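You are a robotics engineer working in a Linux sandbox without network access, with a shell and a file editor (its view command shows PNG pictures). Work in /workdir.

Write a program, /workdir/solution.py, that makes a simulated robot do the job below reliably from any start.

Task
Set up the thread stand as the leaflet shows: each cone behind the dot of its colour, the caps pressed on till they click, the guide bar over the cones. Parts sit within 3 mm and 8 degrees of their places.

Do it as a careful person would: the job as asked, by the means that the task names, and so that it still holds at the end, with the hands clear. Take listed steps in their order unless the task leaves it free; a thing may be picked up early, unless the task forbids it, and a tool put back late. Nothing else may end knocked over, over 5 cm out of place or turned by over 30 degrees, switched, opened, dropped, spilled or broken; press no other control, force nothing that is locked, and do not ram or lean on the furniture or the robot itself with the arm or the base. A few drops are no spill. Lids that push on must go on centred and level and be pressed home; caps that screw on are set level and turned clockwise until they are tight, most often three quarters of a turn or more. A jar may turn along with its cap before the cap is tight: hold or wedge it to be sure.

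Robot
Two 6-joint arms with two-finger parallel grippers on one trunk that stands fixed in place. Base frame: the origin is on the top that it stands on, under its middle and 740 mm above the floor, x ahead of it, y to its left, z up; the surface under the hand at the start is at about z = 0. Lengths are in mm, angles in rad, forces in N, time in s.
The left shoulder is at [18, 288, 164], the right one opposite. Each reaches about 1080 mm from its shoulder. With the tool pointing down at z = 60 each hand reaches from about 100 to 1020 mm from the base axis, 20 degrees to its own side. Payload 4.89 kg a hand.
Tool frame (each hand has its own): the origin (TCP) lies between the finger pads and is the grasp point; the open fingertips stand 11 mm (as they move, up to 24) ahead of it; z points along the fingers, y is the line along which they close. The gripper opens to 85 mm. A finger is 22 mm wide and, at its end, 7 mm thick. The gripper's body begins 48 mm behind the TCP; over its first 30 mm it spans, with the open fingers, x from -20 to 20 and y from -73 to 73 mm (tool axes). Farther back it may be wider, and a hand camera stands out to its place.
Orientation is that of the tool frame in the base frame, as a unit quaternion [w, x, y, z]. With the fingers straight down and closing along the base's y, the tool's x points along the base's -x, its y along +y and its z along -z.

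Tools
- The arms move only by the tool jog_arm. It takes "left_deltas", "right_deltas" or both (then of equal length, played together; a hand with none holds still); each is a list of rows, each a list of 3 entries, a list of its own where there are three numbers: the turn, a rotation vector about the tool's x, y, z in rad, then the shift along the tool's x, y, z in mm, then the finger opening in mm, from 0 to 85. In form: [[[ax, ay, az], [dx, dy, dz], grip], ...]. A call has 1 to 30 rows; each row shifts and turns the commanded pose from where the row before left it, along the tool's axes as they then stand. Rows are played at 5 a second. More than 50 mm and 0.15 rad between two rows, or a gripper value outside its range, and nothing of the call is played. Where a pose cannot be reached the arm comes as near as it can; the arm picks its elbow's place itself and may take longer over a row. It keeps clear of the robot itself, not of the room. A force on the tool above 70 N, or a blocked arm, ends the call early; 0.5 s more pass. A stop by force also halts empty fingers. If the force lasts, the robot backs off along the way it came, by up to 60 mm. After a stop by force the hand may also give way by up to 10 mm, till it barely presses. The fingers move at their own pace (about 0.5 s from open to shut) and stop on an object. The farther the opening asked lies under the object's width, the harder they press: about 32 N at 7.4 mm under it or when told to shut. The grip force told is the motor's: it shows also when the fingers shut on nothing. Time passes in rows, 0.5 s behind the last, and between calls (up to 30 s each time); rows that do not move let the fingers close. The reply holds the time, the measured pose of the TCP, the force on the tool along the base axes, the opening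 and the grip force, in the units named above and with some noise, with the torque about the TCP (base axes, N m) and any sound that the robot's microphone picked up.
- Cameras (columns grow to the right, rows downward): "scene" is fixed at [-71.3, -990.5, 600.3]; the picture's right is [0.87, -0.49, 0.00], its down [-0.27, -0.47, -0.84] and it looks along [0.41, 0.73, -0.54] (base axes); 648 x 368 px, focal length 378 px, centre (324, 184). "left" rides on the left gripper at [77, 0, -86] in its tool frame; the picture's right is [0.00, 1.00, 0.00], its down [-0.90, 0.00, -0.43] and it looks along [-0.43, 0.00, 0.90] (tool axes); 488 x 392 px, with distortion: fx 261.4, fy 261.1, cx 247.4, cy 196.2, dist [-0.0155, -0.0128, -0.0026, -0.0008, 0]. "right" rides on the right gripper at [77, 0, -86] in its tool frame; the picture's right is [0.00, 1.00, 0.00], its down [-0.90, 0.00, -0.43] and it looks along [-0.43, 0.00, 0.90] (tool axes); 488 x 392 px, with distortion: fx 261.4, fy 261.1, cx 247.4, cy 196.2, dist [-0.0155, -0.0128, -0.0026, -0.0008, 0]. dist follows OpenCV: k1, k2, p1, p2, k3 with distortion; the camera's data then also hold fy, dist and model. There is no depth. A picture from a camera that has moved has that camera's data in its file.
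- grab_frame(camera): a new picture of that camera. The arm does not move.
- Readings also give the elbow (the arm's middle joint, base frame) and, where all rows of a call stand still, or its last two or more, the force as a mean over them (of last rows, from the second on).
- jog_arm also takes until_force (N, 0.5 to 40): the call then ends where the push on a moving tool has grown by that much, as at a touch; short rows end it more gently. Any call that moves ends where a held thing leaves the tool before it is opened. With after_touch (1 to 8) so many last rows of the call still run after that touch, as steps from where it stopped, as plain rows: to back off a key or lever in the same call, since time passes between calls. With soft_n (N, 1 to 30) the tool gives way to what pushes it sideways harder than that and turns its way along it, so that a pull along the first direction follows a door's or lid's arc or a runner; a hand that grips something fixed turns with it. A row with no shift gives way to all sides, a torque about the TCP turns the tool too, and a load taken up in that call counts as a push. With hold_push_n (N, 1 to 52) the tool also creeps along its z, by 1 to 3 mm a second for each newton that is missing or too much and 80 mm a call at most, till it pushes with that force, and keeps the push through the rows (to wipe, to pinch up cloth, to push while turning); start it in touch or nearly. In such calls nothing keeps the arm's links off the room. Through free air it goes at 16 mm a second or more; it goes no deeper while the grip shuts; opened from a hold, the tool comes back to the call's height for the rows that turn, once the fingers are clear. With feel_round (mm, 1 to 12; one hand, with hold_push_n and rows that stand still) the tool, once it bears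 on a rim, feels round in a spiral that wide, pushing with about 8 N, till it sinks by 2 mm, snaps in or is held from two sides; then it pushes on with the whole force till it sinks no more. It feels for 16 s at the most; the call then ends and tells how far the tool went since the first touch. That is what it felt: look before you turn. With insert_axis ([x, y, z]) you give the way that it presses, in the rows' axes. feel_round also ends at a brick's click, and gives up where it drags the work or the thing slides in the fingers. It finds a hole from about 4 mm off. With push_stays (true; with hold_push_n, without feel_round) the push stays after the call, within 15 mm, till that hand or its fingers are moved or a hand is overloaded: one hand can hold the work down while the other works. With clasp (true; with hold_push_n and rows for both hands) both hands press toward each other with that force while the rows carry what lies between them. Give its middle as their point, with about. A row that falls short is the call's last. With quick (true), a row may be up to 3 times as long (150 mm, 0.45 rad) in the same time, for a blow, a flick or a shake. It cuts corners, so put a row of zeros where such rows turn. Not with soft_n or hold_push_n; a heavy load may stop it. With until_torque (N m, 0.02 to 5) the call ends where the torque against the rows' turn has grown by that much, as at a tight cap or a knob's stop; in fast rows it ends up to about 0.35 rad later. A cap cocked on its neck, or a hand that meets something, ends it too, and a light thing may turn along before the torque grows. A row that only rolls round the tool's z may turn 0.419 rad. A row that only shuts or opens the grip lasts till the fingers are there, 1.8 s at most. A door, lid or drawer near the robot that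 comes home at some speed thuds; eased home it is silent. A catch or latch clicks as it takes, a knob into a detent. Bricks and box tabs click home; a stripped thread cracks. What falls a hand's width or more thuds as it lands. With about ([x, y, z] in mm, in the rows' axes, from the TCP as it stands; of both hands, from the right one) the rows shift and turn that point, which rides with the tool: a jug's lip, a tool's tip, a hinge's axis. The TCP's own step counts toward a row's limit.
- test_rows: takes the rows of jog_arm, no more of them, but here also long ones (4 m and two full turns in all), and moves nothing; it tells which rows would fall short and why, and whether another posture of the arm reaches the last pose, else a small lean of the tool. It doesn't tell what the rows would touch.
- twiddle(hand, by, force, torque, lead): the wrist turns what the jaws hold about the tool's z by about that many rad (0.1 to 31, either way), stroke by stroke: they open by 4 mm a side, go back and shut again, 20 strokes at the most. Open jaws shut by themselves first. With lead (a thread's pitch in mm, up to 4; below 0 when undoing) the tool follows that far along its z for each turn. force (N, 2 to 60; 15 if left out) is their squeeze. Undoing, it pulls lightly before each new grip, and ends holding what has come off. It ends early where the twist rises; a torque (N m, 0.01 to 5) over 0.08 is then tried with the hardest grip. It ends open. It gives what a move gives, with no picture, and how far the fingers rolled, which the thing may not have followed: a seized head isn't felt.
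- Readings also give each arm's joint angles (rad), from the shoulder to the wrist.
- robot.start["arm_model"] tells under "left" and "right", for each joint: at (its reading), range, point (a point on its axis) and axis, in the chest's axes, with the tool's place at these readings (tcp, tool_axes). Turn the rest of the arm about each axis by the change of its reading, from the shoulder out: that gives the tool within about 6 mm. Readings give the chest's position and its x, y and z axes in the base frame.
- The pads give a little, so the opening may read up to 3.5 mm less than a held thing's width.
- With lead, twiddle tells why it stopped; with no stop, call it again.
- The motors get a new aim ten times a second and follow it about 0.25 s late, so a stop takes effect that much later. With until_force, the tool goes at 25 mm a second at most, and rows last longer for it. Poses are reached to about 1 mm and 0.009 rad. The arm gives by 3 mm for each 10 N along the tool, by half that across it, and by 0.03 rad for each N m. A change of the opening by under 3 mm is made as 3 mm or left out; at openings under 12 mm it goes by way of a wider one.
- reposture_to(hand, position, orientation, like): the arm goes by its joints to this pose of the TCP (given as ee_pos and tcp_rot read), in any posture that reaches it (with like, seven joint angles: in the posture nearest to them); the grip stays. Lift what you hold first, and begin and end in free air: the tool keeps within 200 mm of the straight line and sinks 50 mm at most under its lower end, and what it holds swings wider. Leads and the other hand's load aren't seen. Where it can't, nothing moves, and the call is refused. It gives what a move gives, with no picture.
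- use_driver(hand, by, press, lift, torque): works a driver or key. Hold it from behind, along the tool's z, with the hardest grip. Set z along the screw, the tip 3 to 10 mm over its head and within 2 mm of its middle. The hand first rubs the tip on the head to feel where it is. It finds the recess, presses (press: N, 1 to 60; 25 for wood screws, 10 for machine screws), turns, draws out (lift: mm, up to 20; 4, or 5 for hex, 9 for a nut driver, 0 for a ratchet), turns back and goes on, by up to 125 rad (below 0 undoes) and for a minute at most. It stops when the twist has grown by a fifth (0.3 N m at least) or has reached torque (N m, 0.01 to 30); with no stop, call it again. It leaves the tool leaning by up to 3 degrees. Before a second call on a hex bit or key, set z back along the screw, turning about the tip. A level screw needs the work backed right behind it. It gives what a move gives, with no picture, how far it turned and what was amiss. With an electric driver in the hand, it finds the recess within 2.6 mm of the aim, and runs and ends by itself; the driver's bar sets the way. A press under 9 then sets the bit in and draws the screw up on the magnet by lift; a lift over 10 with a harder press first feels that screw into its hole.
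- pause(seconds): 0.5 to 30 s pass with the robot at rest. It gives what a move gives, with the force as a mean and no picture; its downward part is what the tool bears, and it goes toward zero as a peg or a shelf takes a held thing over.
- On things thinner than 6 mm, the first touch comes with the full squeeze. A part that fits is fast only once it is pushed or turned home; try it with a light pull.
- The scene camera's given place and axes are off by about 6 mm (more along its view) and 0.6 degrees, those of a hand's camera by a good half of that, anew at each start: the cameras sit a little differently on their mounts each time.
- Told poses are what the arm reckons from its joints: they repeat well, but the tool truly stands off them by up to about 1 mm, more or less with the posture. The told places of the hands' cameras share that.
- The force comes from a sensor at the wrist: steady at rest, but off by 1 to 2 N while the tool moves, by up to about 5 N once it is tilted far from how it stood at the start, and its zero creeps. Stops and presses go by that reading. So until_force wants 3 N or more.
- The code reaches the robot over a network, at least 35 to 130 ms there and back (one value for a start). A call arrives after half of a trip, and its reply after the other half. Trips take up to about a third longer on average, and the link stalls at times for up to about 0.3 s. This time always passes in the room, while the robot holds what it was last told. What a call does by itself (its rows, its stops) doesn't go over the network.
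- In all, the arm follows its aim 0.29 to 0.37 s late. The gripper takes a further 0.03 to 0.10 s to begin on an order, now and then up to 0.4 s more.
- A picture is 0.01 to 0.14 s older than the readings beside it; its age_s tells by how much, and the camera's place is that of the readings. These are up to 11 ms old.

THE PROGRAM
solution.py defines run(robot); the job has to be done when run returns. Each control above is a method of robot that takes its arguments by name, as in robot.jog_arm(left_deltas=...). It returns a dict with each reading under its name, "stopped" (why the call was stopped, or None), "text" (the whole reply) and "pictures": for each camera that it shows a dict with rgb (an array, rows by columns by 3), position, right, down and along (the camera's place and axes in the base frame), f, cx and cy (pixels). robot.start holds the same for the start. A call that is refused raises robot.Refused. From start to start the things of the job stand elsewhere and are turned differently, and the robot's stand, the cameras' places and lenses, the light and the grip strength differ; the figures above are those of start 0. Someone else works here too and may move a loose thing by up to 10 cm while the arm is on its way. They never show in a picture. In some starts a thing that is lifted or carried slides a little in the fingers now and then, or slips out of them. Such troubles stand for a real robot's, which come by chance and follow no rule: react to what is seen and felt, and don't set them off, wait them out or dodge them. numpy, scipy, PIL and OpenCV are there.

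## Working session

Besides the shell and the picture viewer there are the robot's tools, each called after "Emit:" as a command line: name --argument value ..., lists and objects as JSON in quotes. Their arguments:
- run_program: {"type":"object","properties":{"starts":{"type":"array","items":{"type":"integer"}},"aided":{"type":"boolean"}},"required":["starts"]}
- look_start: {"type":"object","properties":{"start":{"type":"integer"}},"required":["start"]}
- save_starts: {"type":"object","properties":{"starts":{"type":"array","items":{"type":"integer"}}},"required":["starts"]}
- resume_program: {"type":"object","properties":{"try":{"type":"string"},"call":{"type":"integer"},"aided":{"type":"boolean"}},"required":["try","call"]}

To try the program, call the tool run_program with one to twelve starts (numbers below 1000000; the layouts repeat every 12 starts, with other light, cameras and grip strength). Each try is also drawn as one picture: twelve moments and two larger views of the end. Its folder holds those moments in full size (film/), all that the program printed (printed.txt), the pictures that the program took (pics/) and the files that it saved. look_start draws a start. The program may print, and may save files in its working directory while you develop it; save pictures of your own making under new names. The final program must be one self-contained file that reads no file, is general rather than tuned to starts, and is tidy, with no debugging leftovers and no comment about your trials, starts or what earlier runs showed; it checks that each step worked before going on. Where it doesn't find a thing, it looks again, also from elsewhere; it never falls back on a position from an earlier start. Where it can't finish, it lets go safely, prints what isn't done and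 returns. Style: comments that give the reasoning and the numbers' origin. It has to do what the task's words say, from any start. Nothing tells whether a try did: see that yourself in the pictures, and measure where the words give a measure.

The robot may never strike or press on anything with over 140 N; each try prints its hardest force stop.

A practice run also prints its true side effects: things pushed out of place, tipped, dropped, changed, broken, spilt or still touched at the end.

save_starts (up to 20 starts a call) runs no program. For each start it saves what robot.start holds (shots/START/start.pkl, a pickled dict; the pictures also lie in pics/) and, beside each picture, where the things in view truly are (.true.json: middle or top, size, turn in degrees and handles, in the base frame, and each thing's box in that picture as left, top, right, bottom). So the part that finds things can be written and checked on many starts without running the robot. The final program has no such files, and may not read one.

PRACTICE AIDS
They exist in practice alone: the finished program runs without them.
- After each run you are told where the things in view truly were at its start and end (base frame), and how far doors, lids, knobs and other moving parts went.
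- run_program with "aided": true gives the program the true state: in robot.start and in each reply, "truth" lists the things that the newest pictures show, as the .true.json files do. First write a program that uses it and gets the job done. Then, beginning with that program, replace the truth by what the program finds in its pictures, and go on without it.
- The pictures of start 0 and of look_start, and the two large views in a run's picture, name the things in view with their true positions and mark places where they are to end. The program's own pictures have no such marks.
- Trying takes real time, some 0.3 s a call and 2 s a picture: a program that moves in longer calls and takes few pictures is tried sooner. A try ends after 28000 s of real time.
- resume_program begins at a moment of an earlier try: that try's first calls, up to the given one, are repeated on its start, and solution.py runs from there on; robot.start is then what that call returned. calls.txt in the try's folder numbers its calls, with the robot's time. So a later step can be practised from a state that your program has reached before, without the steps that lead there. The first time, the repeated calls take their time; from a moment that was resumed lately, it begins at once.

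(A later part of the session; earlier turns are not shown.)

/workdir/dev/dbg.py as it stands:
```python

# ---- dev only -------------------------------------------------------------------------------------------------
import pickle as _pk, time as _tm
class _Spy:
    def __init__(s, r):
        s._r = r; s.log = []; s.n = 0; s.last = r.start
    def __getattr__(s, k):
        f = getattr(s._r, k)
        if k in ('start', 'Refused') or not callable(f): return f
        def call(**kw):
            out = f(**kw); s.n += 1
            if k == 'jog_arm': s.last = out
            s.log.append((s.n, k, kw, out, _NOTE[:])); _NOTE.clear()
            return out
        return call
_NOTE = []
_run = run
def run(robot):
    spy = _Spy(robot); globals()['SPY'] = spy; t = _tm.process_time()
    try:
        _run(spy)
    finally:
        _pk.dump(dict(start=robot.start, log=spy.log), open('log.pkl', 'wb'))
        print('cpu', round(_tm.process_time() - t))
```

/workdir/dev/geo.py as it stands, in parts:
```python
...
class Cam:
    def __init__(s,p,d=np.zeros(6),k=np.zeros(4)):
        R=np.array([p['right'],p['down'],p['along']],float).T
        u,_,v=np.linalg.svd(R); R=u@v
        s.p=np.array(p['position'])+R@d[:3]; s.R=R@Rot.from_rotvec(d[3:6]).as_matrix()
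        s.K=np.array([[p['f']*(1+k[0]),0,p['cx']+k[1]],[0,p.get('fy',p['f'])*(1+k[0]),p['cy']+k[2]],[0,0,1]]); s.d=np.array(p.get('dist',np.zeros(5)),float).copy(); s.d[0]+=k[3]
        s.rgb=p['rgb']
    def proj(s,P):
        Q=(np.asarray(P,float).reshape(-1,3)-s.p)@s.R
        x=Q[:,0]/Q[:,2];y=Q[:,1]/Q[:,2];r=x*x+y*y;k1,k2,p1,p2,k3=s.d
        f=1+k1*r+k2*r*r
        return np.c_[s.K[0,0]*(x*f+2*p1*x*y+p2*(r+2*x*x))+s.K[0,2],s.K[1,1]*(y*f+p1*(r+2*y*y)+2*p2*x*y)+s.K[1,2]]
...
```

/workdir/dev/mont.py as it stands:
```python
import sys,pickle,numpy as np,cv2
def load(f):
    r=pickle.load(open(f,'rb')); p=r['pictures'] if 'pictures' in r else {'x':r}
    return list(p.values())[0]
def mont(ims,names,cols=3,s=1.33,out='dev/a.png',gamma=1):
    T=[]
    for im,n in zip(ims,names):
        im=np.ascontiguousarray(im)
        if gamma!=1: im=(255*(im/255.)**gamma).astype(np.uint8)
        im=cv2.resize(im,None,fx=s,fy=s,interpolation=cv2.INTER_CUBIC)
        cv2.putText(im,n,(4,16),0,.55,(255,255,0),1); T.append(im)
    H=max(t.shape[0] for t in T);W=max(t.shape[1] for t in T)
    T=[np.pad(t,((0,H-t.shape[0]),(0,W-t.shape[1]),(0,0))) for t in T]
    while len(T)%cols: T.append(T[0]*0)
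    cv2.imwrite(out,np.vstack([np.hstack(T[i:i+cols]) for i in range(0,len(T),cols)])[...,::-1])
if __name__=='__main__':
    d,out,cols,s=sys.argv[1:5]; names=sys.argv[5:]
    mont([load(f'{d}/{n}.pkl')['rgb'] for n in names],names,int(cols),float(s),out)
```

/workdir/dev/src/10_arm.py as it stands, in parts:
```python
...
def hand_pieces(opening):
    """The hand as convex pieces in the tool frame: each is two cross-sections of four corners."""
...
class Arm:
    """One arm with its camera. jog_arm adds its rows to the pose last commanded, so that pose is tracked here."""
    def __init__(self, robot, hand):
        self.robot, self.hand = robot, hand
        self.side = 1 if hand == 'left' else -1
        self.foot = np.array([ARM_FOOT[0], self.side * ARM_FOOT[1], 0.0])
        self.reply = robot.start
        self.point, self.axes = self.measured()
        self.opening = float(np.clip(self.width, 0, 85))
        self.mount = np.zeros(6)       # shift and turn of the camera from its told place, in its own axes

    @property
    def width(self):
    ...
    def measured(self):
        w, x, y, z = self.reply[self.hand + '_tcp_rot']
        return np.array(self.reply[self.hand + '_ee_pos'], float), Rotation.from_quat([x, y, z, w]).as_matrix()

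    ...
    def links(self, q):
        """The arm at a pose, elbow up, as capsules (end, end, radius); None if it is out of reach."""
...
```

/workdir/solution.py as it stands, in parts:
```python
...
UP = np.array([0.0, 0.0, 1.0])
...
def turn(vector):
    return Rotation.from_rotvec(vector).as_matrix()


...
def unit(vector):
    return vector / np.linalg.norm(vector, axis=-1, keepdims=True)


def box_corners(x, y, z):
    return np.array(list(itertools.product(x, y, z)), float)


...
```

Emit:
run_program --starts '[12,13,14,15]' --aided true

```text
start 12: the program ran to its end; ended at 51 s after 48 calls; force stops 0; side effects: none; picture: runs/011_start12/film.png
truly, at the start (base frame, mm): thread stand base middle [367.0, -152.0, 74.0], turned -89.0 degrees; felt pad middle [329.0, 262.0, 5.0], turned -35.0 degrees; cone holder middle [168.0, -341.0, 24.0], turned -46.0 degrees; yellow thread cone middle [427.0, -454.0, 53.0], turned -82.0 degrees; felt pad middle [269.0, 72.0, 5.0], turned -94.0 degrees; cone holder middle [209.0, -501.0, 24.0], turned 82.0 degrees; green thread cone middle [433.0, 90.0, 53.0], turned -98.0 degrees; felt pad middle [520.0, 9.0, 5.0], turned -113.0 degrees; cone holder middle [518.0, -214.0, 24.0], turned 158.0 degrees; red thread cone middle [485.0, -336.0, 53.0], turned -86.0 degrees; felt pad middle [282.0, 380.0, 5.0], turned -13.0 degrees; cone holder middle [234.0, -661.0, 24.0], turned -59.0 degrees; blue thread cone middle [509.0, 205.0, 53.0], turned 41.0 degrees; square mast middle [557.0, -550.0, 111.0], turned -121.0 degrees; thread guide bar middle [197.0, -147.0, 13.0], turned -78.0 degrees; spool cap middle [339.0, 181.0, 8.0], turned -88.0 degrees
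truly, at the end (base frame, mm): thread stand base middle [367.0, -152.0, 74.0], turned -89.0 degrees; felt pad middle [329.0, 262.0, 5.0], turned -35.0 degrees; cone holder middle [168.0, -341.0, 24.0], turned -46.0 degrees; yellow thread cone middle [427.0, -454.0, 53.0], turned -82.0 degrees; felt pad middle [269.0, 72.0, 5.0], turned -94.0 degrees; cone holder middle [209.0, -501.0, 24.0], turned 82.0 degrees; green thread cone middle [433.0, 90.0, 53.0], turned -98.0 degrees; felt pad middle [520.0, 9.0, 5.0], turned -113.0 degrees; cone holder middle [518.0, -214.0, 24.0], turned 158.0 degrees; red thread cone middle [485.0, -336.0, 53.0], turned -86.0 degrees; felt pad middle [282.0, 380.0, 5.0], turned -13.0 degrees; cone holder middle [234.0, -661.0, 24.0], turned -59.0 degrees; blue thread cone middle [509.0, 205.0, 53.0], turned 41.0 degrees; square mast middle [557.0, -550.0, 111.0], turned -121.0 degrees; thread guide bar middle [197.0, -147.0, 13.0], turned -78.0 degrees; spool cap middle [339.0, 181.0, 8.0], turned -88.0 degrees
left [-0.7 -0.9  0.8] [ -71. -111.    0.] [ 78. 409. 588.] [75.0, 403.0, 588.1]
right [-0.3  0.3  0.1] [-70. 111.  -0.] [  78. -409.  588.] [74.0, -403.0, 588.9]
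cpu 0

start 13: the program ran to its end; ended at 50 s after 48 calls; force stops 0; side effects: none; picture: runs/011_start13/film.png
truly, at the start (base frame, mm): thread stand base middle [356.0, 100.0, 74.0], turned -91.0 degrees; felt pad middle [253.0, 482.0, 5.0], turned -179.0 degrees; cone holder middle [306.0, -404.0, 24.0], turned 149.0 degrees; yellow thread cone middle [418.0, -219.0, 53.0], turned -114.0 degrees; felt pad middle [351.0, 496.0, 5.0], turned 3.0 degrees; cone holder middle [113.0, 1.0, 24.0], turned -65.0 degrees; green thread cone middle [469.0, 330.0, 53.0], turned -4.0 degrees; felt pad middle [511.0, 244.0, 5.0], turned -28.0 degrees; cone holder middle [246.0, -249.0, 24.0], turned -95.0 degrees; red thread cone middle [487.0, -25.0, 53.0], turned -170.0 degrees; felt pad middle [114.0, 549.0, 5.0], turned 56.0 degrees; cone holder middle [148.0, -109.0, 24.0], turned -95.0 degrees; blue thread cone middle [478.0, 434.0, 53.0], turned -143.0 degrees; square mast middle [355.0, -318.0, 111.0], turned -99.0 degrees; thread guide bar middle [222.0, 139.0, 13.0], turned 91.0 degrees; spool cap middle [258.0, 359.0, 8.0], turned -124.0 degrees
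truly, at the end (base frame, mm): thread stand base middle [356.0, 100.0, 74.0], turned -91.0 degrees; felt pad middle [253.0, 482.0, 5.0], turned -179.0 degrees; cone holder middle [306.0, -404.0, 24.0], turned 149.0 degrees; yellow thread cone middle [418.0, -219.0, 53.0], turned -114.0 degrees; felt pad middle [351.0, 496.0, 5.0], turned 3.0 degrees; cone holder middle [113.0, 1.0, 24.0], turned -65.0 degrees; green thread cone middle [469.0, 330.0, 53.0], turned -4.0 degrees; felt pad middle [511.0, 244.0, 5.0], turned -28.0 degrees; cone holder middle [246.0, -249.0, 24.0], turned -95.0 degrees; red thread cone middle [487.0, -25.0, 53.0], turned -170.0 degrees; felt pad middle [114.0, 549.0, 5.0], turned 56.0 degrees; cone holder middle [148.0, -109.0, 24.0], turned -95.0 degrees; blue thread cone middle [478.0, 434.0, 53.0], turned -143.0 degrees; square mast middle [355.0, -318.0, 111.0], turned -99.0 degrees; thread guide bar middle [222.0, 139.0, 13.0], turned 91.0 degrees; spool cap middle [258.0, 359.0, 8.0], turned -124.0 degrees
left [-0.9  0.   0.9] [ -70. -111.   -1.] [ 78. 409. 588.] [74.2, 402.9, 589.0]
right [ 0.1  0.  -0.4] [-70. 110.   1.] [  78. -409.  588.] [74.9, -401.9, 587.9]
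cpu 0

start 14: the program ran to its end; ended at 57 s after 48 calls; force stops 0; side effects: none; picture: runs/011_start14/film.png
truly, at the start (base frame, mm): thread stand base middle [385.0, -101.0, 74.0], turned -97.0 degrees; felt pad middle [339.0, 287.0, 5.0], turned -4.0 degrees; yellow thread cone middle [524.0, -378.0, 53.0], turned -74.0 degrees; felt pad middle [545.0, 342.0, 5.0], turned 83.0 degrees; cone holder middle [382.0, -600.0, 24.0], turned 108.0 degrees; green thread cone middle [501.0, 139.0, 53.0], turned -80.0 degrees; cone holder middle [157.0, -282.0, 24.0], turned 22.0 degrees; red thread cone middle [425.0, -373.0, 53.0], turned -80.0 degrees; felt pad middle [130.0, 170.0, 5.0], turned 11.0 degrees; cone holder middle [568.0, -470.0, 24.0], turned 87.0 degrees; blue thread cone middle [479.0, 239.0, 53.0], turned -146.0 degrees; square mast middle [395.0, -510.0, 111.0], turned -98.0 degrees; thread guide bar middle [233.0, -58.0, 13.0], turned -92.0 degrees; spool cap middle [251.0, 174.0, 8.0], turned -109.0 degrees; spool cap middle [210.0, -389.0, 8.0], turned -125.0 degrees; spool cap middle [362.0, 191.0, 8.0], turned -118.0 degrees
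truly, at the end (base frame, mm): thread stand base middle [385.0, -101.0, 74.0], turned -97.0 degrees; felt pad middle [339.0, 287.0, 5.0], turned -4.0 degrees; yellow thread cone middle [524.0, -378.0, 53.0], turned -74.0 degrees; felt pad middle [545.0, 342.0, 5.0], turned 83.0 degrees; cone holder middle [382.0, -600.0, 24.0], turned 108.0 degrees; green thread cone middle [501.0, 139.0, 53.0], turned -80.0 degrees; felt pad middle [216.0, 361.0, 5.0], turned -27.0 degrees; cone holder middle [157.0, -282.0, 24.0], turned 22.0 degrees; red thread cone middle [425.0, -373.0, 53.0], turned -80.0 degrees; felt pad middle [130.0, 170.0, 5.0], turned 11.0 degrees; cone holder middle [568.0, -470.0, 24.0], turned 87.0 degrees; blue thread cone middle [479.0, 239.0, 53.0], turned -146.0 degrees; square mast middle [395.0, -510.0, 111.0], turned -98.0 degrees; thread guide bar middle [233.0, -58.0, 13.0], turned -92.0 degrees; spool cap middle [251.0, 174.0, 8.0], turned -109.0 degrees; spool cap middle [210.0, -389.0, 8.0], turned -125.0 degrees
left [-0.4 -0.1  0.9] [ -70. -111.   -1.] [ 78. 409. 588.] [74.0, 403.0, 589.0]
right [0.  0.4 0. ] [-71. 110.   0.] [  78. -409.  588.] [75.1, -402.1, 588.1]
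cpu 0

start 15: the program ran to its end; ended at 55 s after 48 calls; force stops 0; side effects: none; picture: runs/011_start15/film.png
truly, at the start (base frame, mm): thread stand base middle [390.0, 21.0, 74.0], turned -88.0 degrees; felt pad middle [194.0, 419.0, 5.0], turned -10.0 degrees; cone holder middle [408.0, -201.0, 24.0], turned 84.0 degrees; yellow thread cone middle [413.0, -355.0, 53.0], turned -119.0 degrees; felt pad middle [335.0, 412.0, 5.0], turned 12.0 degrees; cone holder middle [449.0, -558.0, 24.0], turned 130.0 degrees; green thread cone middle [429.0, 252.0, 53.0], turned -160.0 degrees; felt pad middle [511.0, 80.0, 5.0], turned 2.0 degrees; cone holder middle [278.0, -373.0, 24.0], turned -165.0 degrees; red thread cone middle [510.0, -222.0, 53.0], turned -74.0 degrees; felt pad middle [159.0, 237.0, 5.0], turned 75.0 degrees; cone holder middle [390.0, -480.0, 24.0], turned 33.0 degrees; blue thread cone middle [545.0, 322.0, 53.0], turned -123.0 degrees; square mast middle [526.0, -400.0, 111.0], turned -122.0 degrees; thread guide bar middle [218.0, -77.0, 13.0], turned -111.0 degrees; spool cap middle [265.0, 264.0, 8.0], turned -71.0 degrees
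truly, at the end (base frame, mm): thread stand base middle [390.0, 21.0, 74.0], turned -88.0 degrees; felt pad middle [194.0, 419.0, 5.0], turned -10.0 degrees; cone holder middle [408.0, -201.0, 24.0], turned 84.0 degrees; yellow thread cone middle [413.0, -355.0, 53.0], turned -119.0 degrees; felt pad middle [335.0, 412.0, 5.0], turned 12.0 degrees; cone holder middle [449.0, -558.0, 24.0], turned 130.0 degrees; green thread cone middle [429.0, 252.0, 53.0], turned -160.0 degrees; felt pad middle [511.0, 80.0, 5.0], turned 2.0 degrees; cone holder middle [278.0, -373.0, 24.0], turned -165.0 degrees; red thread cone middle [510.0, -222.0, 53.0], turned -74.0 degrees; felt pad middle [159.0, 237.0, 5.0], turned 75.0 degrees; cone holder middle [390.0, -480.0, 24.0], turned 33.0 degrees; blue thread cone middle [545.0, 322.0, 53.0], turned -123.0 degrees; square mast middle [526.0, -400.0, 111.0], turned -122.0 degrees; thread guide bar middle [218.0, -77.0, 13.0], turned -111.0 degrees; spool cap middle [265.0, 264.0, 8.0], turned -71.0 degrees
left [-0.7 -0.1  1. ] [ -71. -110.    0.] [ 78. 409. 588.] [75.0, 401.7, 588.0]
right [-1.3  0.4  0.6] [-70. 111.  -1.] [  78. -409.  588.] [74.1, -403.1, 589.1]
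cpu 0
```

```bash
cd /workdir; cat > dev/lg.py <<'E'
import pickle,sys,glob,numpy as np,cv2
sys.path.insert(0,'/workdir/dev'); sys.path.insert(0,'/workdir')
from mont import mont
def load(run):
    f=glob.glob(f'/workdir/runs/{run}*/log.pkl')[0]
    return pickle.load(open(f,'rb'))
def pics(L):
    """list of dict(n,hand,pic,reading,truth,note)"""
    last=L['start']; out=[]
    for n,k,kw,r,note in L['log']:
        if k=='jog_arm': last=r
        if k=='grab_frame': out.append(dict(n=n,hand=kw['camera'],pic=r['pictures'][kw['camera']],reading=last,truth=r.get('truth',[]),note=note))
    return out
if __name__=='__main__':
    P=pics(load(sys.argv[1])); cols=int(sys.argv[2]); s=float(sys.argv[3])
    if len(sys.argv)>4:
        a=sys.argv[4:]; 
        want=set(sum([list(range(int(x.split('-')[0]),int(x.split('-')[-1])+1)) for x in a],[]))
        P=[p for p in P if p['n'] in want]
    mont([p['pic']['rgb'] for p in P],[f"{p['n']} {p['hand'][0]}" for p in P],cols,s,'/workdir/dev/a.png')
E
python3 dev/lg.py 011_start13 4 1
```

```text
(no output)
```

View /workdir/dev/a.png

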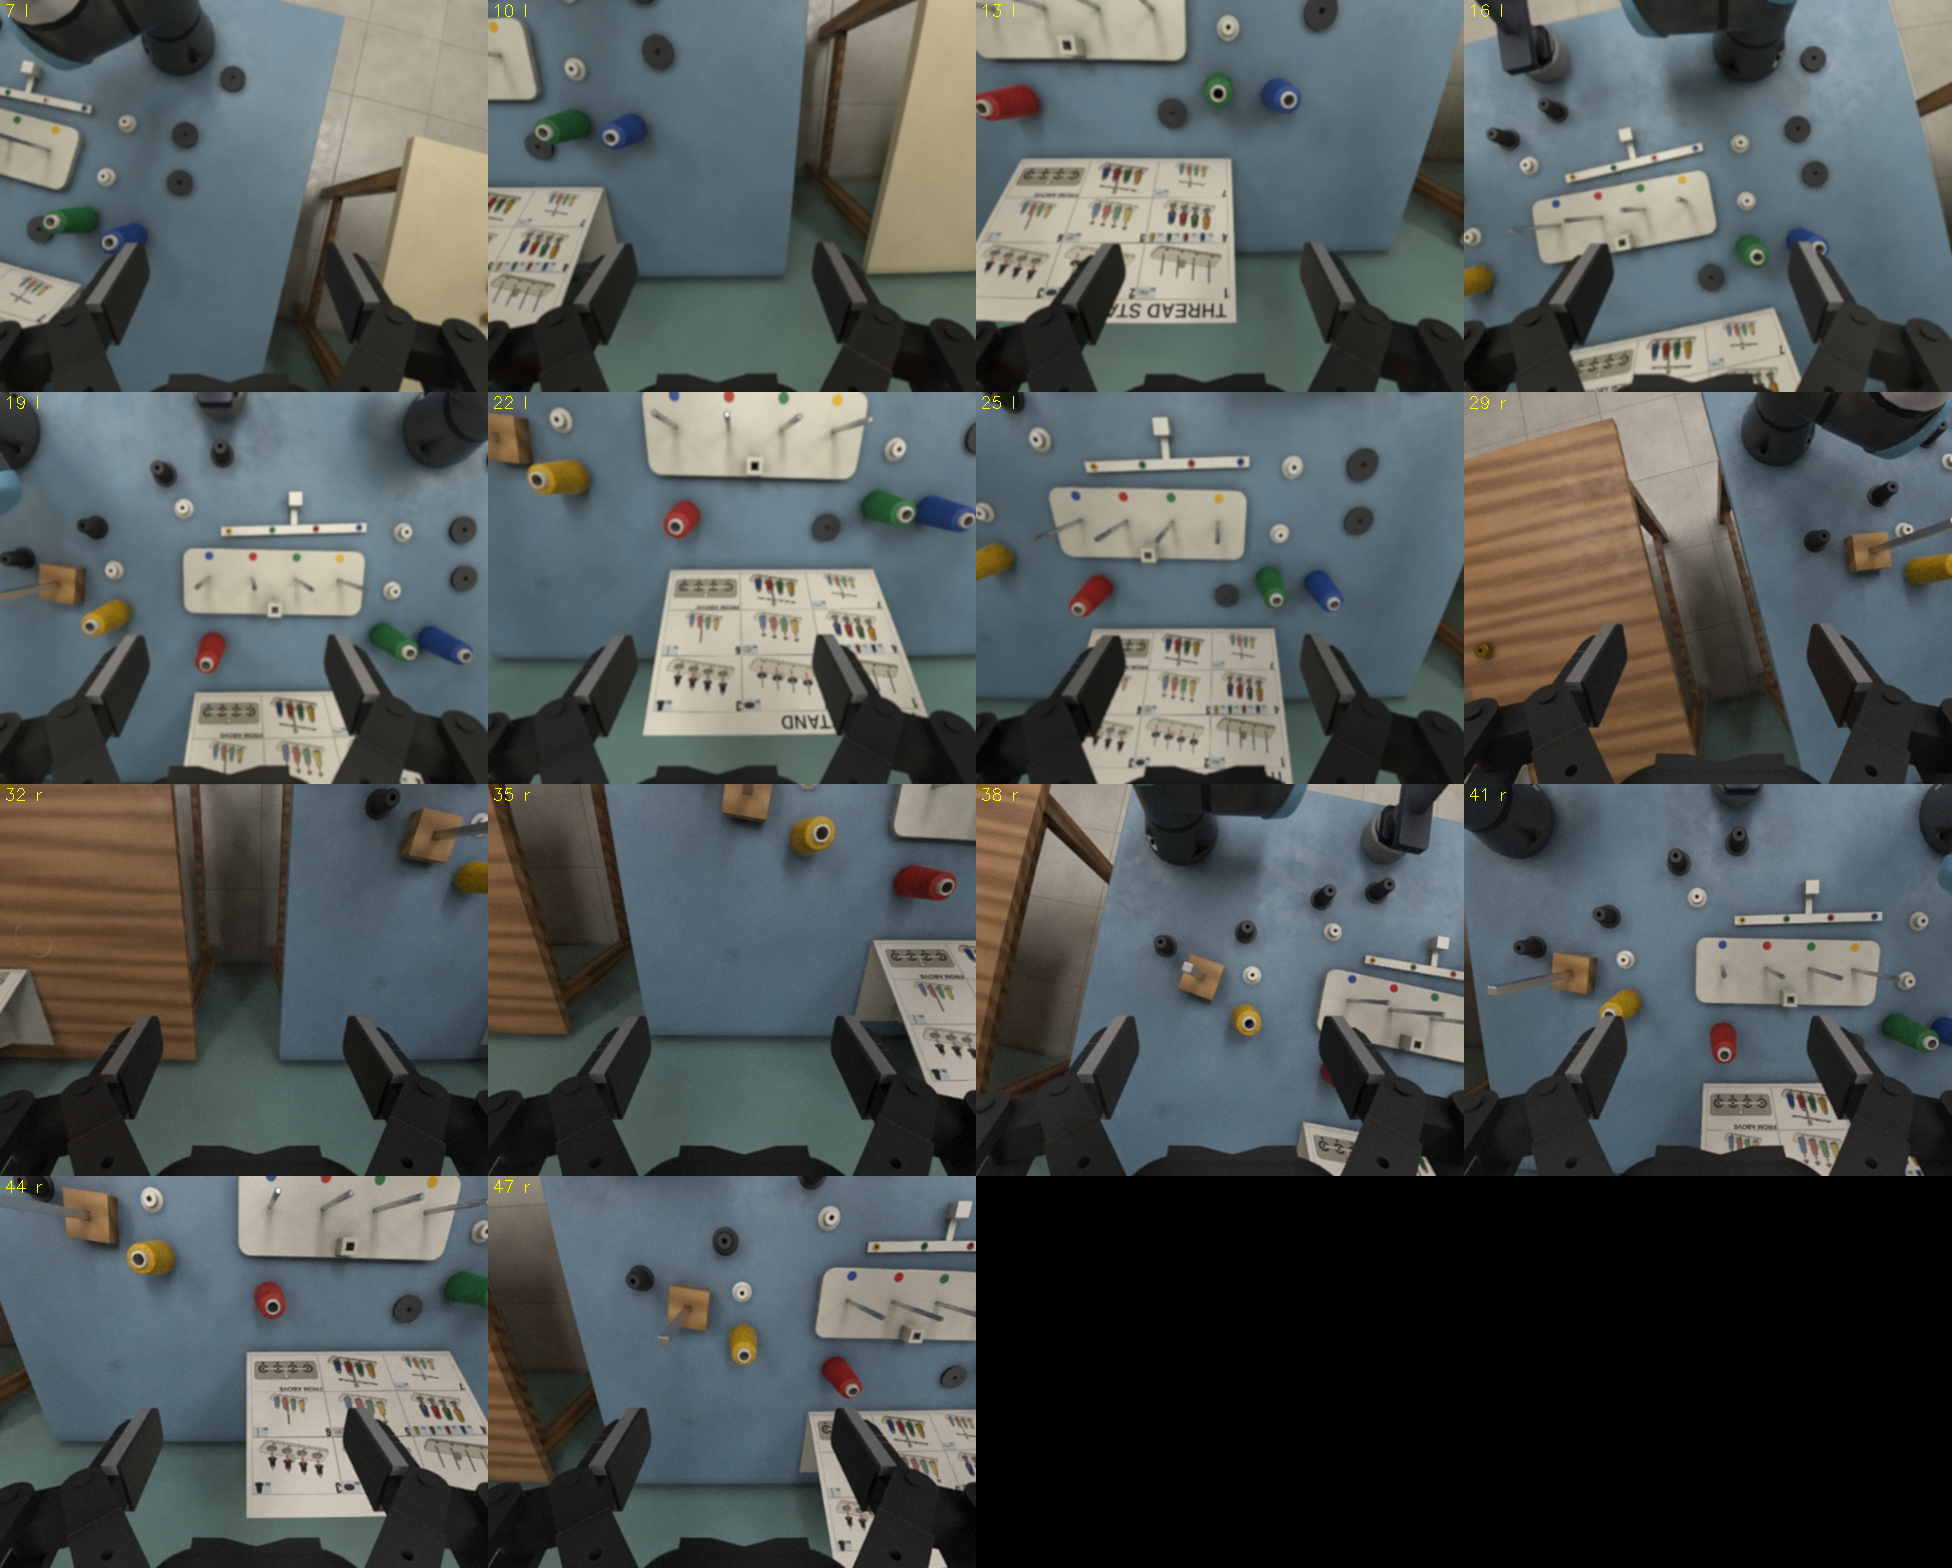

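```bash
cd /workdir; cat > dev/c1.py <<'E'
from lg import *
from geo import Cam
np.set_printoptions(linewidth=200,suppress=True,precision=2)
def truth(L):
    T={}
    for n,k,kw,r,_ in L['log']:
        for t in r.get('truth',[]): T[(t['name'],tuple(np.round(np.array(t['centre'])/15)))]=t
    return list(T.values())
if __name__=='__main__':
  for st in (12,13,14,15):
    L=load(f'011_start{st}'); T=truth(L); P=pics(L)
    if st==12: print(set(t['name'] for t in T))
    for h in ('left','right'):
        acc={}; tabs=[]
        for p in P:
            if p['hand']!=h: continue
            c=Cam(p['pic']); im=np.log(cv2.GaussianBlur(c.rgb.astype(np.float32),(0,0),.8)+4); f=np.dstack([im.mean(2),im[...,0]-im[...,1],im[...,2]-im[...,1]])
            m=(f[...,2]-f[...,1]>.25)&(f[...,2]-f[...,1]<.8)&(f[...,2]>.03)&(f[...,0]>4.1); tab=np.median(f[m],0); tabs.append(tab)
            acc.setdefault('table',[]).extend((f[m]-tab)[::50])
            for t in T:
                n=t['name']; off={'felt pad':(15,9),'cone holder':(8,47),'spool cap':(8,16),'mast holder':(18,36)}.get(n)
                if 'thread cone' in n: off=(17,96)
                if off is None: continue
                for a in (0,1.5,3,4.5):
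                    u,v=c.proj([t['centre'][0]+off[0]*np.cos(a),t['centre'][1]+off[0]*np.sin(a),off[1]])[0].round().astype(int)
                    if 0<=u<488 and 0<=v<230: acc.setdefault(n,[]).append(f[v,u]-tab)
        tabs=np.array(tabs); print(st,h,'table',np.exp(tabs[:,0]).round(),tabs[:,1],tabs[:,2])
        for n,v in sorted(acc.items()): v=np.array(v); print('     ',n[:12].ljust(12),*[np.percentile(v[:,i],[10,50,90]) for i in range(3)])
E
python3 dev/c1.py | head -42
```

```text
{'green thread cone', 'yellow thread cone', 'blue thread cone', 'square mast', 'thread guide bar', 'felt pad', 'cone holder', 'thread stand base', 'red thread cone', 'spool cap'}
12 left table [114. 124. 107. 120. 123. 115. 116.] [-0.27 -0.28 -0.28 -0.26 -0.26 -0.27 -0.27] [0.14 0.14 0.14 0.14 0.14 0.14 0.14]
      blue thread  [-0.49 -0.33 -0.21] [-0.18 -0.14 -0.01] [0.27 0.4  0.46]
      cone holder  [-1.12 -0.91 -0.04] [-0.01  0.13  0.2 ] [-0.1  -0.03  0.01]
      felt pad     [-0.77 -0.63 -0.52] [0.15 0.18 0.19] [-0.11 -0.09 -0.07]
      green thread [-0.61 -0.47 -0.16] [-0.5  -0.38 -0.06] [-0.62 -0.51 -0.33]
      red thread c [-0.76 -0.69 -0.62] [1.25 1.27 1.29] [-0.18 -0.16 -0.13]
      spool cap    [0.38 0.51 0.57] [0.18 0.19 0.21] [-0.16 -0.14 -0.13]
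      table        [-0.22  0.    0.14] [-0.03 -0.    0.04] [-0.02 -0.    0.02]
      yellow threa [-0.04  0.01  0.04] [-0.01 -0.   -0.  ] [-0.01 -0.01 -0.  ]
12 right table [128. 129. 123. 138. 132. 119. 136.] [-0.19 -0.19 -0.19 -0.18 -0.19 -0.19 -0.19] [0.1  0.1  0.1  0.09 0.09 0.09 0.09]
      blue thread  [-0.58 -0.51 -0.16] [-0.2  -0.09  0.19] [-0.15  0.39  0.46]
      cone holder  [-1.53 -0.72 -0.09] [0.04 0.16 0.21] [-0.13 -0.1  -0.02]
      felt pad     [-0.67 -0.59 -0.45] [0.17 0.18 0.2 ] [-0.11 -0.1  -0.08]
      green thread [-0.72 -0.55 -0.14] [-0.54 -0.35  0.17] [-0.61 -0.5  -0.21]
      red thread c [-0.62 -0.2   0.12] [0.22 0.58 1.22] [-0.19 -0.17 -0.03]
      spool cap    [0.04 0.27 0.44] [0.19 0.2  0.21] [-0.17 -0.17 -0.16]
      table        [-0.17  0.    0.12] [-0.03 -0.    0.02] [-0.01  0.    0.01]
      yellow threa [-0.3   0.03  0.17] [0.02 0.3  0.41] [-1.31 -0.53 -0.02]
13 left table [102. 102. 105. 110. 108. 108. 100.] [-0.19 -0.19 -0.19 -0.19 -0.19 -0.19 -0.19] [0.08 0.08 0.08 0.08 0.08 0.08 0.09]
      blue thread  [-0.53 -0.05  0.3 ] [-0.15 -0.    0.21] [-0.13  0.03  0.41]
      cone holder  [-1.1  -0.58  0.13] [0.01 0.18 0.22] [-0.17 -0.1  -0.  ]
      felt pad     [-0.71 -0.59 -0.27] [0.11 0.18 0.19] [-0.12 -0.1  -0.05]
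      green thread [-0.81 -0.37  0.3 ] [-0.45 -0.13  0.17] [-0.59 -0.23 -0.05]
      red thread c [-0.63 -0.4   0.18] [0.35 1.14 1.24] [-0.22 -0.17 -0.13]
      spool cap    [0.09 0.21 0.42] [0.07 0.2  0.22] [-0.2  -0.15 -0.04]
      table        [-0.12 -0.    0.13] [-0.02 -0.    0.01] [-0.01 -0.    0.01]
      yellow threa [-0.42 -0.24  0.04] [0.31 0.42 0.45] [-1.52 -1.16 -0.6 ]
13 right table [102.  95. 102. 110. 101. 108. 105.] [-0.18 -0.19 -0.18 -0.18 -0.17 -0.18 -0.18] [0.11 0.11 0.11 0.11 0.11 0.11 0.11]
      blue thread  [-0.01 -0.01 -0.01] [0. 0. 0.] [0.   0.01 0.01]
      cone holder  [-1.3  -0.67 -0.11] [0.05 0.18 0.22] [-0.13 -0.11 -0.02]
      felt pad     [-0.77 -0.49  0.04] [0.01 0.08 0.19] [-0.16 -0.09 -0.  ]
      green thread [-0.64 -0.64 -0.64] [-0.53 -0.53 -0.53] [-0.62 -0.62 -0.62]
      red thread c [-0.86 -0.24 -0.12] [0.22 0.68 1.3 ] [-0.21 -0.18 -0.03]
      spool cap    [-0.21 -0.06  0.41] [0.02 0.11 0.21] [-0.18 -0.09 -0.  ]
      table        [-0.15  0.    0.1 ] [-0.03  0.    0.02] [-0.01  0.    0.01]
      yellow threa [-0.5   0.04  0.22] [0.24 0.36 0.44] [-1.34 -0.74 -0.34]
14 left table [117. 122. 122. 120. 134. 117. 122.] [-0.19 -0.19 -0.19 -0.19 -0.18 -0.19 -0.19] [0.08 0.08 0.08 0.08 0.08 0.08 0.08]
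      blue thread  [-0.57 -0.31 -0.16] [-0.18 -0.12 -0.03] [0.18 0.38 0.44]
      cone holder  [-0.98 -0.02  0.41] [0.04 0.22 0.32] [-0.36 -0.18 -0.02]
      felt pad     [-0.74 -0.58 -0.52] [0.17 0.19 0.2 ] [-0.12 -0.1  -0.09]
      green thread [-0.54 -0.42 -0.22] [-0.44 -0.33 -0.13] [-0.58 -0.52 -0.3 ]
```

```bash
cd /workdir/dev/src
cat > 05_things.py <<'E'
# ---------------------------------------------------------------------------------------------------------------
# The things of the job. Each is a few convex pieces, which serve both to find it and to keep clear of it.
# ---------------------------------------------------------------------------------------------------------------

TABLE, GREY, WHITE, WOOD, RED, GREEN, BLUE, YELLOW, METAL, HIDDEN = range(10)
THREADS = {RED: 'red', GREEN: 'green', BLUE: 'blue', YELLOW: 'yellow'}

# The stand's frame: origin on the table midway between the dots, x from the dots to the pins, y along the row.
ROW = np.array([-127.5, -42.5, 42.5, 127.5])
PLATE_TOP, DOT_Z, DOT_RADIUS = 18.0, 18.6, 8.4
PIN_X, PIN_TOP = 43.0, 149.0
SOCKET_X, SOCKET_TOP = 98.0, 52.0
MAST_LENGTH, MAST_IN_BLOCK = 210.0, 6.0        # the mast's foot stands 6 over the table while it is in its block
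EYE_X, EYE_Z = -55.0, 9.7                      # the bar's eyes, from the foot of its hub


def circle(radius, z, middle=(0, 0), count=40):
    angle = np.arange(count) * 2 * np.pi / count
    return np.c_[middle[0] + radius * np.cos(angle), middle[1] + radius * np.sin(angle), np.full(count, z)]


def drum(*rings, middle=(0, 0)):
    return np.vstack([circle(radius, z, middle) for radius, z in rings])


def cone_pieces(colour):
    return [(colour, drum((28, 1), (21, 95))), (WHITE, drum((11, 95), (11, 105)))]


PIECES = {
    'pad': [(GREY, drum((27, 0), (27, 9)))],
    'holder': [(GREY, drum((23, 0), (23, 4))), (GREY, drum((19, 4), (11.5, 47)))],
    'cap': [(WHITE, drum((18, 0), (18, 3))), (WHITE, drum((11, 3), (11, 16)))],
    'block': [(WOOD, box_corners((-30, 30), (-30, 30), (0, 36)))],
    'mast': [(METAL, box_corners((-6, 6), (-6, 6), (0, MAST_LENGTH)))],
    'bar': [(WHITE, box_corners((-12, 12), (-12, 12), (0, 26))), (WHITE, box_corners((-47, -12), (-6, 6), (0, 9))),
            (WHITE, box_corners((-63, -47), (-142, 142), (0, 9)))],
    'stand': [(WHITE, np.vstack([drum((20, 0), (20, PLATE_TOP), middle=(x, y)) for x in (7, 95) for y in (-158, 158)])),
              (WHITE, box_corners((SOCKET_X - 13, SOCKET_X + 13), (-13, 13), (PLATE_TOP, SOCKET_TOP)))]
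             + [(METAL, drum((4, PLATE_TOP), (4, PIN_TOP), middle=(PIN_X, y))) for y in ROW],
    # The leaflet leans back from its foot; in eight strips its slope shows in the map of heights.
    'leaflet': [(WHITE, np.array([[x * 135, y, x * 265] for x in (i / 8, (i + 1) / 8) for y in (-210, 210)]))
                for i in range(8)] + [(METAL, box_corners((135, 195), (-210, 210), (0, 265)))],
    **{name: cone_pieces(colour) for colour, name in THREADS.items()},
}

# Rims on top of a part, as (radius, height, middle): they show even against a background of the part's own colour.
RIMS = {
    'pad': [(4.6, 9, (0, 0))],
    'holder': [(4.5, 47, (0, 0))],
    'cap': [(4.2, 16, (0, 0)), (11, 16, (0, 0))],
    'bar': [(6.5, EYE_Z, (EYE_X, y)) for y in ROW],
    **{name: [(8.3, 105, (0, 0)), (11, 105, (0, 0))] for name in THREADS.values()},
}


def frame_of(point, matrix=np.eye(3)):
    frame = np.eye(4)
    frame[:3, :3], frame[:3, 3] = matrix, point
    return frame


def upright(point, yaw=0.0):
    return frame_of(point, turn(yaw * UP))


def placed(frame, points):
    """Points of a frame (or of each of several) in the frame's parent."""
    return np.asarray(points, float) @ np.swapaxes(frame[..., :3, :3], -1, -2) + (
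        frame[:3, 3] if frame.ndim == 2 else frame[:, None, :3, 3])


@dataclass(eq=False)
class Thing:
    kind: str
    frame: np.ndarray                  # origin in the middle of its underside, z up when it stands as it should
    match: float = 1.0                 # how much of its outline the pictures bear out

    @property
    def point(self):
        return self.frame[:3, 3]

    @property
    def yaw(self):
        return np.arctan2(self.frame[1, 0], self.frame[0, 0])

    def pieces(self):
        return [placed(self.frame, points) for _, points in PIECES[self.kind]]


E
cat > 20_view.py <<'E'
# ---------------------------------------------------------------------------------------------------------------
# Pictures.
# ---------------------------------------------------------------------------------------------------------------

# log(red / green) and log(blue / green) of each colour less those of the table top, which cancels a camera's cast.
TINTS = {TABLE: (0, 0), GREY: (0.19, -0.12), WOOD: (0.55, -0.55), RED: (1.2, -0.17), GREEN: (-0.42, -0.5),
         BLUE: (-0.15, 0.42), YELLOW: (0.42, -1.15)}
POST = [(np.array([0.0, 0, 0]), np.array([0.0, 0, 40]), 52), (np.array([55.0, 0, 85]), np.array([-90.0, 0, 85]), 38),
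        (np.array([10.0, 0, 100]), np.array([-250.0, 0, 700]), 35)]       # the camera post between the arms


def capsule_points(start, end, spacing=25):
    return np.linspace(start, end, 2 + int(np.linalg.norm(end - start) / spacing))


class View:
    """A picture of a hand camera, with a colour name for every pixel; the robot's own parts count as hidden."""

    def __init__(self, arm, picture, capsules):
        self.arm = arm
        self.tool = frame_of(*arm.measured())
        self.told_point = np.array(picture['position'], float)
        self.told_axes = Rotation.from_matrix(np.array([picture[k] for k in ('right', 'down', 'along')]).T).as_matrix()
        self.focal = np.array([picture['f'], picture.get('fy', picture['f'])])
        self.centre = np.array([picture['cx'], picture['cy']])
        self.distortion = picture.get('dist', [0] * 5)
        self.rgb = np.asarray(picture['rgb'], np.float32)
        self.smooth = cv2.GaussianBlur(self.rgb, (0, 0), 0.8)
        self.labels = self.name_colours(self.hidden(capsules))

    def camera(self, mount=None):
        mount = self.arm.mount if mount is None else mount
        return self.told_point + self.told_axes @ mount[:3], self.told_axes @ turn(mount[3:])

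    def depth(self, points):
        point, frame = self.camera()
        return (points - point) @ frame[:, 2]

    def project(self, points, mount=None):
        point, frame = self.camera(mount)
        local = (points - point) @ frame
        # The lens model holds inside the picture only, so far-off directions are clipped to just outside it.
        depth = np.maximum(local[..., 2], np.hypot(local[..., 0], local[..., 1]) / 2.5 + 1e-6)
        x, y = local[..., 0] / depth, local[..., 1] / depth
        k1, k2, p1, p2 = self.distortion[:4]
        r2 = np.minimum(x * x + y * y, 2.0)
        gain = 1 + k1 * r2 + k2 * r2 * r2
        return np.stack([x * gain + 2 * p1 * x * y + p2 * (r2 + 2 * x * x),
                         y * gain + 2 * p2 * x * y + p1 * (r2 + 2 * y * y)], -1) * self.focal + self.centre

    def cover(self, pieces, grow=0):
        """The pixels that these convex pieces cover."""
        mask = np.zeros(self.rgb.shape[:2], np.uint8)
        for points in pieces:
            if self.depth(points).max() > 10:
                hull = cv2.convexHull(np.round(self.project(points)).astype(np.int32))
                cv2.fillConvexPoly(mask, hull, 1)
        return cv2.dilate(mask, np.ones((2 * grow + 1,) * 2, np.uint8)) > 0

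    def hidden(self, capsules):
        hand = [placed(self.tool, piece.reshape(-1, 3)) for piece in hand_pieces(self.arm.width)[:-2]]
        ball = unit(box_corners(*[(-1, 0.01, 1)] * 3))
        arms = [(middle + 1.1 * radius * ball) for start, end, radius in capsules
                for middle in capsule_points(start, end) if self.depth(middle) > 1.2 * radius]
        return self.cover(hand + arms, 3)

    def name_colours(self, hidden):
        level = np.log(self.smooth + 4)
        tint = level[..., [0, 2]] - level[..., [1]]
        light = level.mean(2)
        if self.arm.table_tint is None:
            # Most of a survey picture is table, so its tint is the commonest one.
            counts, a, b = np.histogram2d(*tint[~hidden].T, bins=100, range=[(-1, 1)] * 2)
            i, j = np.unravel_index(cv2.GaussianBlur(counts, (0, 0), 1).argmax(), counts.shape)
            self.arm.table_tint = np.median(tint[~hidden & (np.abs(tint - (a[i], b[j])).max(2) < 0.07)], 0)
        distances = np.linalg.norm((tint - self.arm.table_tint)[..., None, :] - np.array(list(TINTS.values())), axis=-1)
        labels = np.array(list(TINTS), np.uint8)[distances.argmin(-1)]
        table = (distances[..., 0] < 0.06) & ~hidden
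        if table.mean() > 0.03:
            self.arm.table_light = np.median(light[table])
        light -= self.arm.table_light
        # Felt is about 0.55 as bright as the table and white plastic 1.5 times; near black the tint is mere noise.
        labels[(labels == GREY) & (light > -0.25)] = WHITE
        labels[(light < -1.0) & (distances[..., 0] < 0.35)] = GREY
        labels[hidden] = HIDDEN
        return np.pad(labels, 1, constant_values=HIDDEN)

    def label_at(self, pixels):
        index = np.clip(pixels + 1.5, 0, np.array(self.labels.shape[::-1]) - 1).astype(int)
        return self.labels[index[..., 1], index[..., 0]]

    def colour_at(self, pixels):
        grid = pixels.astype(np.float32)
        return cv2.remap(self.smooth, grid[..., 0], grid[..., 1], cv2.INTER_LINEAR, borderMode=cv2.BORDER_REPLICATE)

    def outline(self, kind, frame, rims=False, spacing=3.0):
        """Points of a thing (in its own frame) that lie on its outline here, their normals in the picture, and the
        colours inside them."""
        loops = [(colour, points, True) for colour, points in PIECES[kind]]
        loops += [(WHITE, circle(*rim), False) for rim in RIMS.get(kind, []) if rims]
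        hulls = []
        for colour, points, solid in loops:
            pixels = self.project(placed(frame, points))
            order = cv2.convexHull(pixels.astype(np.float32), returnPoints=False)[:, 0]
            edges = np.roll(pixels[order], -1, 0) - pixels[order]
            hulls.append((colour, points[order], pixels[order], edges, unit(edges[:, ::-1] * [1, -1] + 1e-12), solid))
        found = []
        for colour, points, _, edges, normals, solid in hulls:
            run = np.r_[0, np.cumsum(np.linalg.norm(edges, axis=1))]
            stations = np.arange(0, run[-1], max(spacing, run[-1] / 150))
            edge = np.searchsorted(run, stations, 'right') - 1
            share = ((stations - run[edge]) / np.diff(run)[edge])[:, None]
            samples = points[edge] * (1 - share) + np.roll(points, -1, 0)[edge] * share
            beside = self.project(placed(frame, samples)) + 1.5 * normals[edge]
            free = np.full(len(samples), colour != METAL or kind == 'mast')
            for _, other, corners, _, other_normals, other_solid in hulls:
                if solid and other_solid and other is not points:
                    free &= (beside @ other_normals.T - (corners * other_normals).sum(1)).max(1) > 0
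            found.append((samples[free], normals[edge][free], np.full(free.sum(), colour)))
        return [np.concatenate(column) for column in zip(*found)]


def agreement(views, kind, frames):
    """For each of some nearby frames, the share of the outline that has the thing's colour inside and none outside."""
    good, seen = np.zeros(len(frames)), np.zeros(len(frames))
    for view in views:
        points, normals, colours = view.outline(kind, frames[len(frames) // 2])
        pixels = view.project(placed(frames, points))
        inside, outside = view.label_at(pixels - 1.8 * normals), view.label_at(pixels + 2.6 * normals)
        visible = (inside != HIDDEN) & (outside != HIDDEN)
        good += (visible & (inside == colours) & (outside != colours)).sum(1)
        seen += visible.sum(1)
    return good / (seen + 5)


def best_place(views, kind, frame, reach, step, turns=(0.0,)):
    """The place within `reach` of a guess at which a thing agrees best with the pictures."""
    shifts = np.arange(-int(reach / step), int(reach / step) + 1) * step
    best = Thing(kind, frame, 0.0)
    for angle in turns:
        frames = np.repeat((frame_of(frame[:3, 3], turn(angle * UP) @ frame[:3, :3]))[None], len(shifts) ** 2, 0)
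        frames[:, :3, 3] += box_corners(shifts, shifts, (0,))
        scores = agreement(views, kind, frames)
        if scores.max() > best.match:
            best = Thing(kind, frames[scores >= 0.97 * scores.max()].mean(0), scores.max())
    return best


E
python3 - <<'E'
import re
p='10_arm.py'; s=open(p).read()
s=s.replace("""in its own axes
""","""in its own axes
        self.table_tint, self.table_light = None, 4.7      # how this camera shows the table; learnt from its pictures
""")
open(p,'w').write(s)
E
cd /workdir; cat > dev/build.sh <<'E'
#!/bin/bash
# build.sh [final|extra files...]
cd /workdir
if [ "$1" = final ]; then cat dev/src/*.py > solution.py; else cat dev/src/*.py "$@" dev/dbg.py > solution.py; fi
cat dev/src/*.py > dev/sol.py
E
chmod +x dev/build.sh; cat dev/src/*.py > dev/sol.py
cat > dev/off.py <<'E'
from lg import *
import sol as S
np.set_printoptions(linewidth=200,suppress=True,precision=2)
class Fake:
    def __init__(s,start): s.start=start
def views(L,sel=None):
    arms={h:S.Arm(Fake(L['start']),h) for h in ('left','right')}; V=[]
    for p in pics(L):
        if sel and not sel(p): continue
        for a in arms.values(): a.reply=p['reading']; a.point,a.axes=a.measured()
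        caps=S.POST+[c for a in arms.values() for c in (a.links(a.q) or [])[:(5 if a.hand==p['hand'] else 8)]]
        v=S.View(arms[p['hand']],p['pic'],caps); v.n=p['n']; v.truth=p['truth']; v.note=p['note']; V.append(v)
    return arms,V
PAL=np.array([(90,130,170),(60,60,60),(255,255,255),(170,110,50),(255,0,0),(0,200,0),(0,0,255),(255,230,0),(0,255,255),(120,0,120)],np.uint8)
def draw(v,things,s=2,rims=True,gamma=1):
    im=cv2.resize((255*(v.rgb/255)**gamma).astype(np.uint8),None,fx=s,fy=s,interpolation=cv2.INTER_CUBIC)
    for t in things:
        P,N,C=v.outline(t.kind,t.frame,rims)
        uv=v.project(S.placed(t.frame,P))
        for u in uv[v.label_at(uv)!=S.HIDDEN]: cv2.circle(im,tuple(np.round(((u+.5)*s-.5)*16).astype(int)),10,(255,0,255),-1,cv2.LINE_AA,4)
    return im
KIND={'felt pad':'pad','cone holder':'holder','spool cap':'cap','square mast':'mast','thread guide bar':'bar','thread stand base':'stand',**{f'{c} thread cone':c for c in S.THREADS.values()}}
def true_things(T):
    out=[]
    for t in T:
        if t['name'] not in KIND: continue
        k=KIND[t['name']]; y=np.radians(t['yaw']+90); p=np.array([*t['centre'][:2],t['foot_top_z'][0]]); ex=np.array([np.cos(y),np.sin(y),0])
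        if k=='bar': p=p+25.5*ex
        if k=='stand': p=p-51*ex
        out.append(S.Thing(k,S.upright(p,y)))
    return out
def all_truth(L):
    T=[]
    for n,k,kw,r,_ in L['log']:
        for t in r.get('truth',[]):
            if not any(t['name']==u['name'] and np.linalg.norm(np.array(t['centre'])-u['centre'])<10 for u in T): T.append(t)
    return T
if __name__=='__main__':
    import time; t=time.time()
    L=load(sys.argv[1]); arms,V=views(L); print(time.time()-t,[a.table_tint for a in arms.values()])
    V=[V[i] for i in (0,3,4,6,10,11)]
    mont([PAL[v.labels[1:-1,1:-1]] for v in V]+[np.where((v.labels[1:-1,1:-1]==S.HIDDEN)[...,None],v.rgb*.8+[50,0,50],v.rgb).astype(np.uint8) for v in V[:2]],[str(v.n) for v in V+V[:2]],4,1,'/workdir/dev/a.png')
E
python3 dev/off.py 011_start13
```

```text
0.47562217712402344 [array([-0.17,  0.07], dtype=float32), array([ 0.05, -0.08], dtype=float32)]
```

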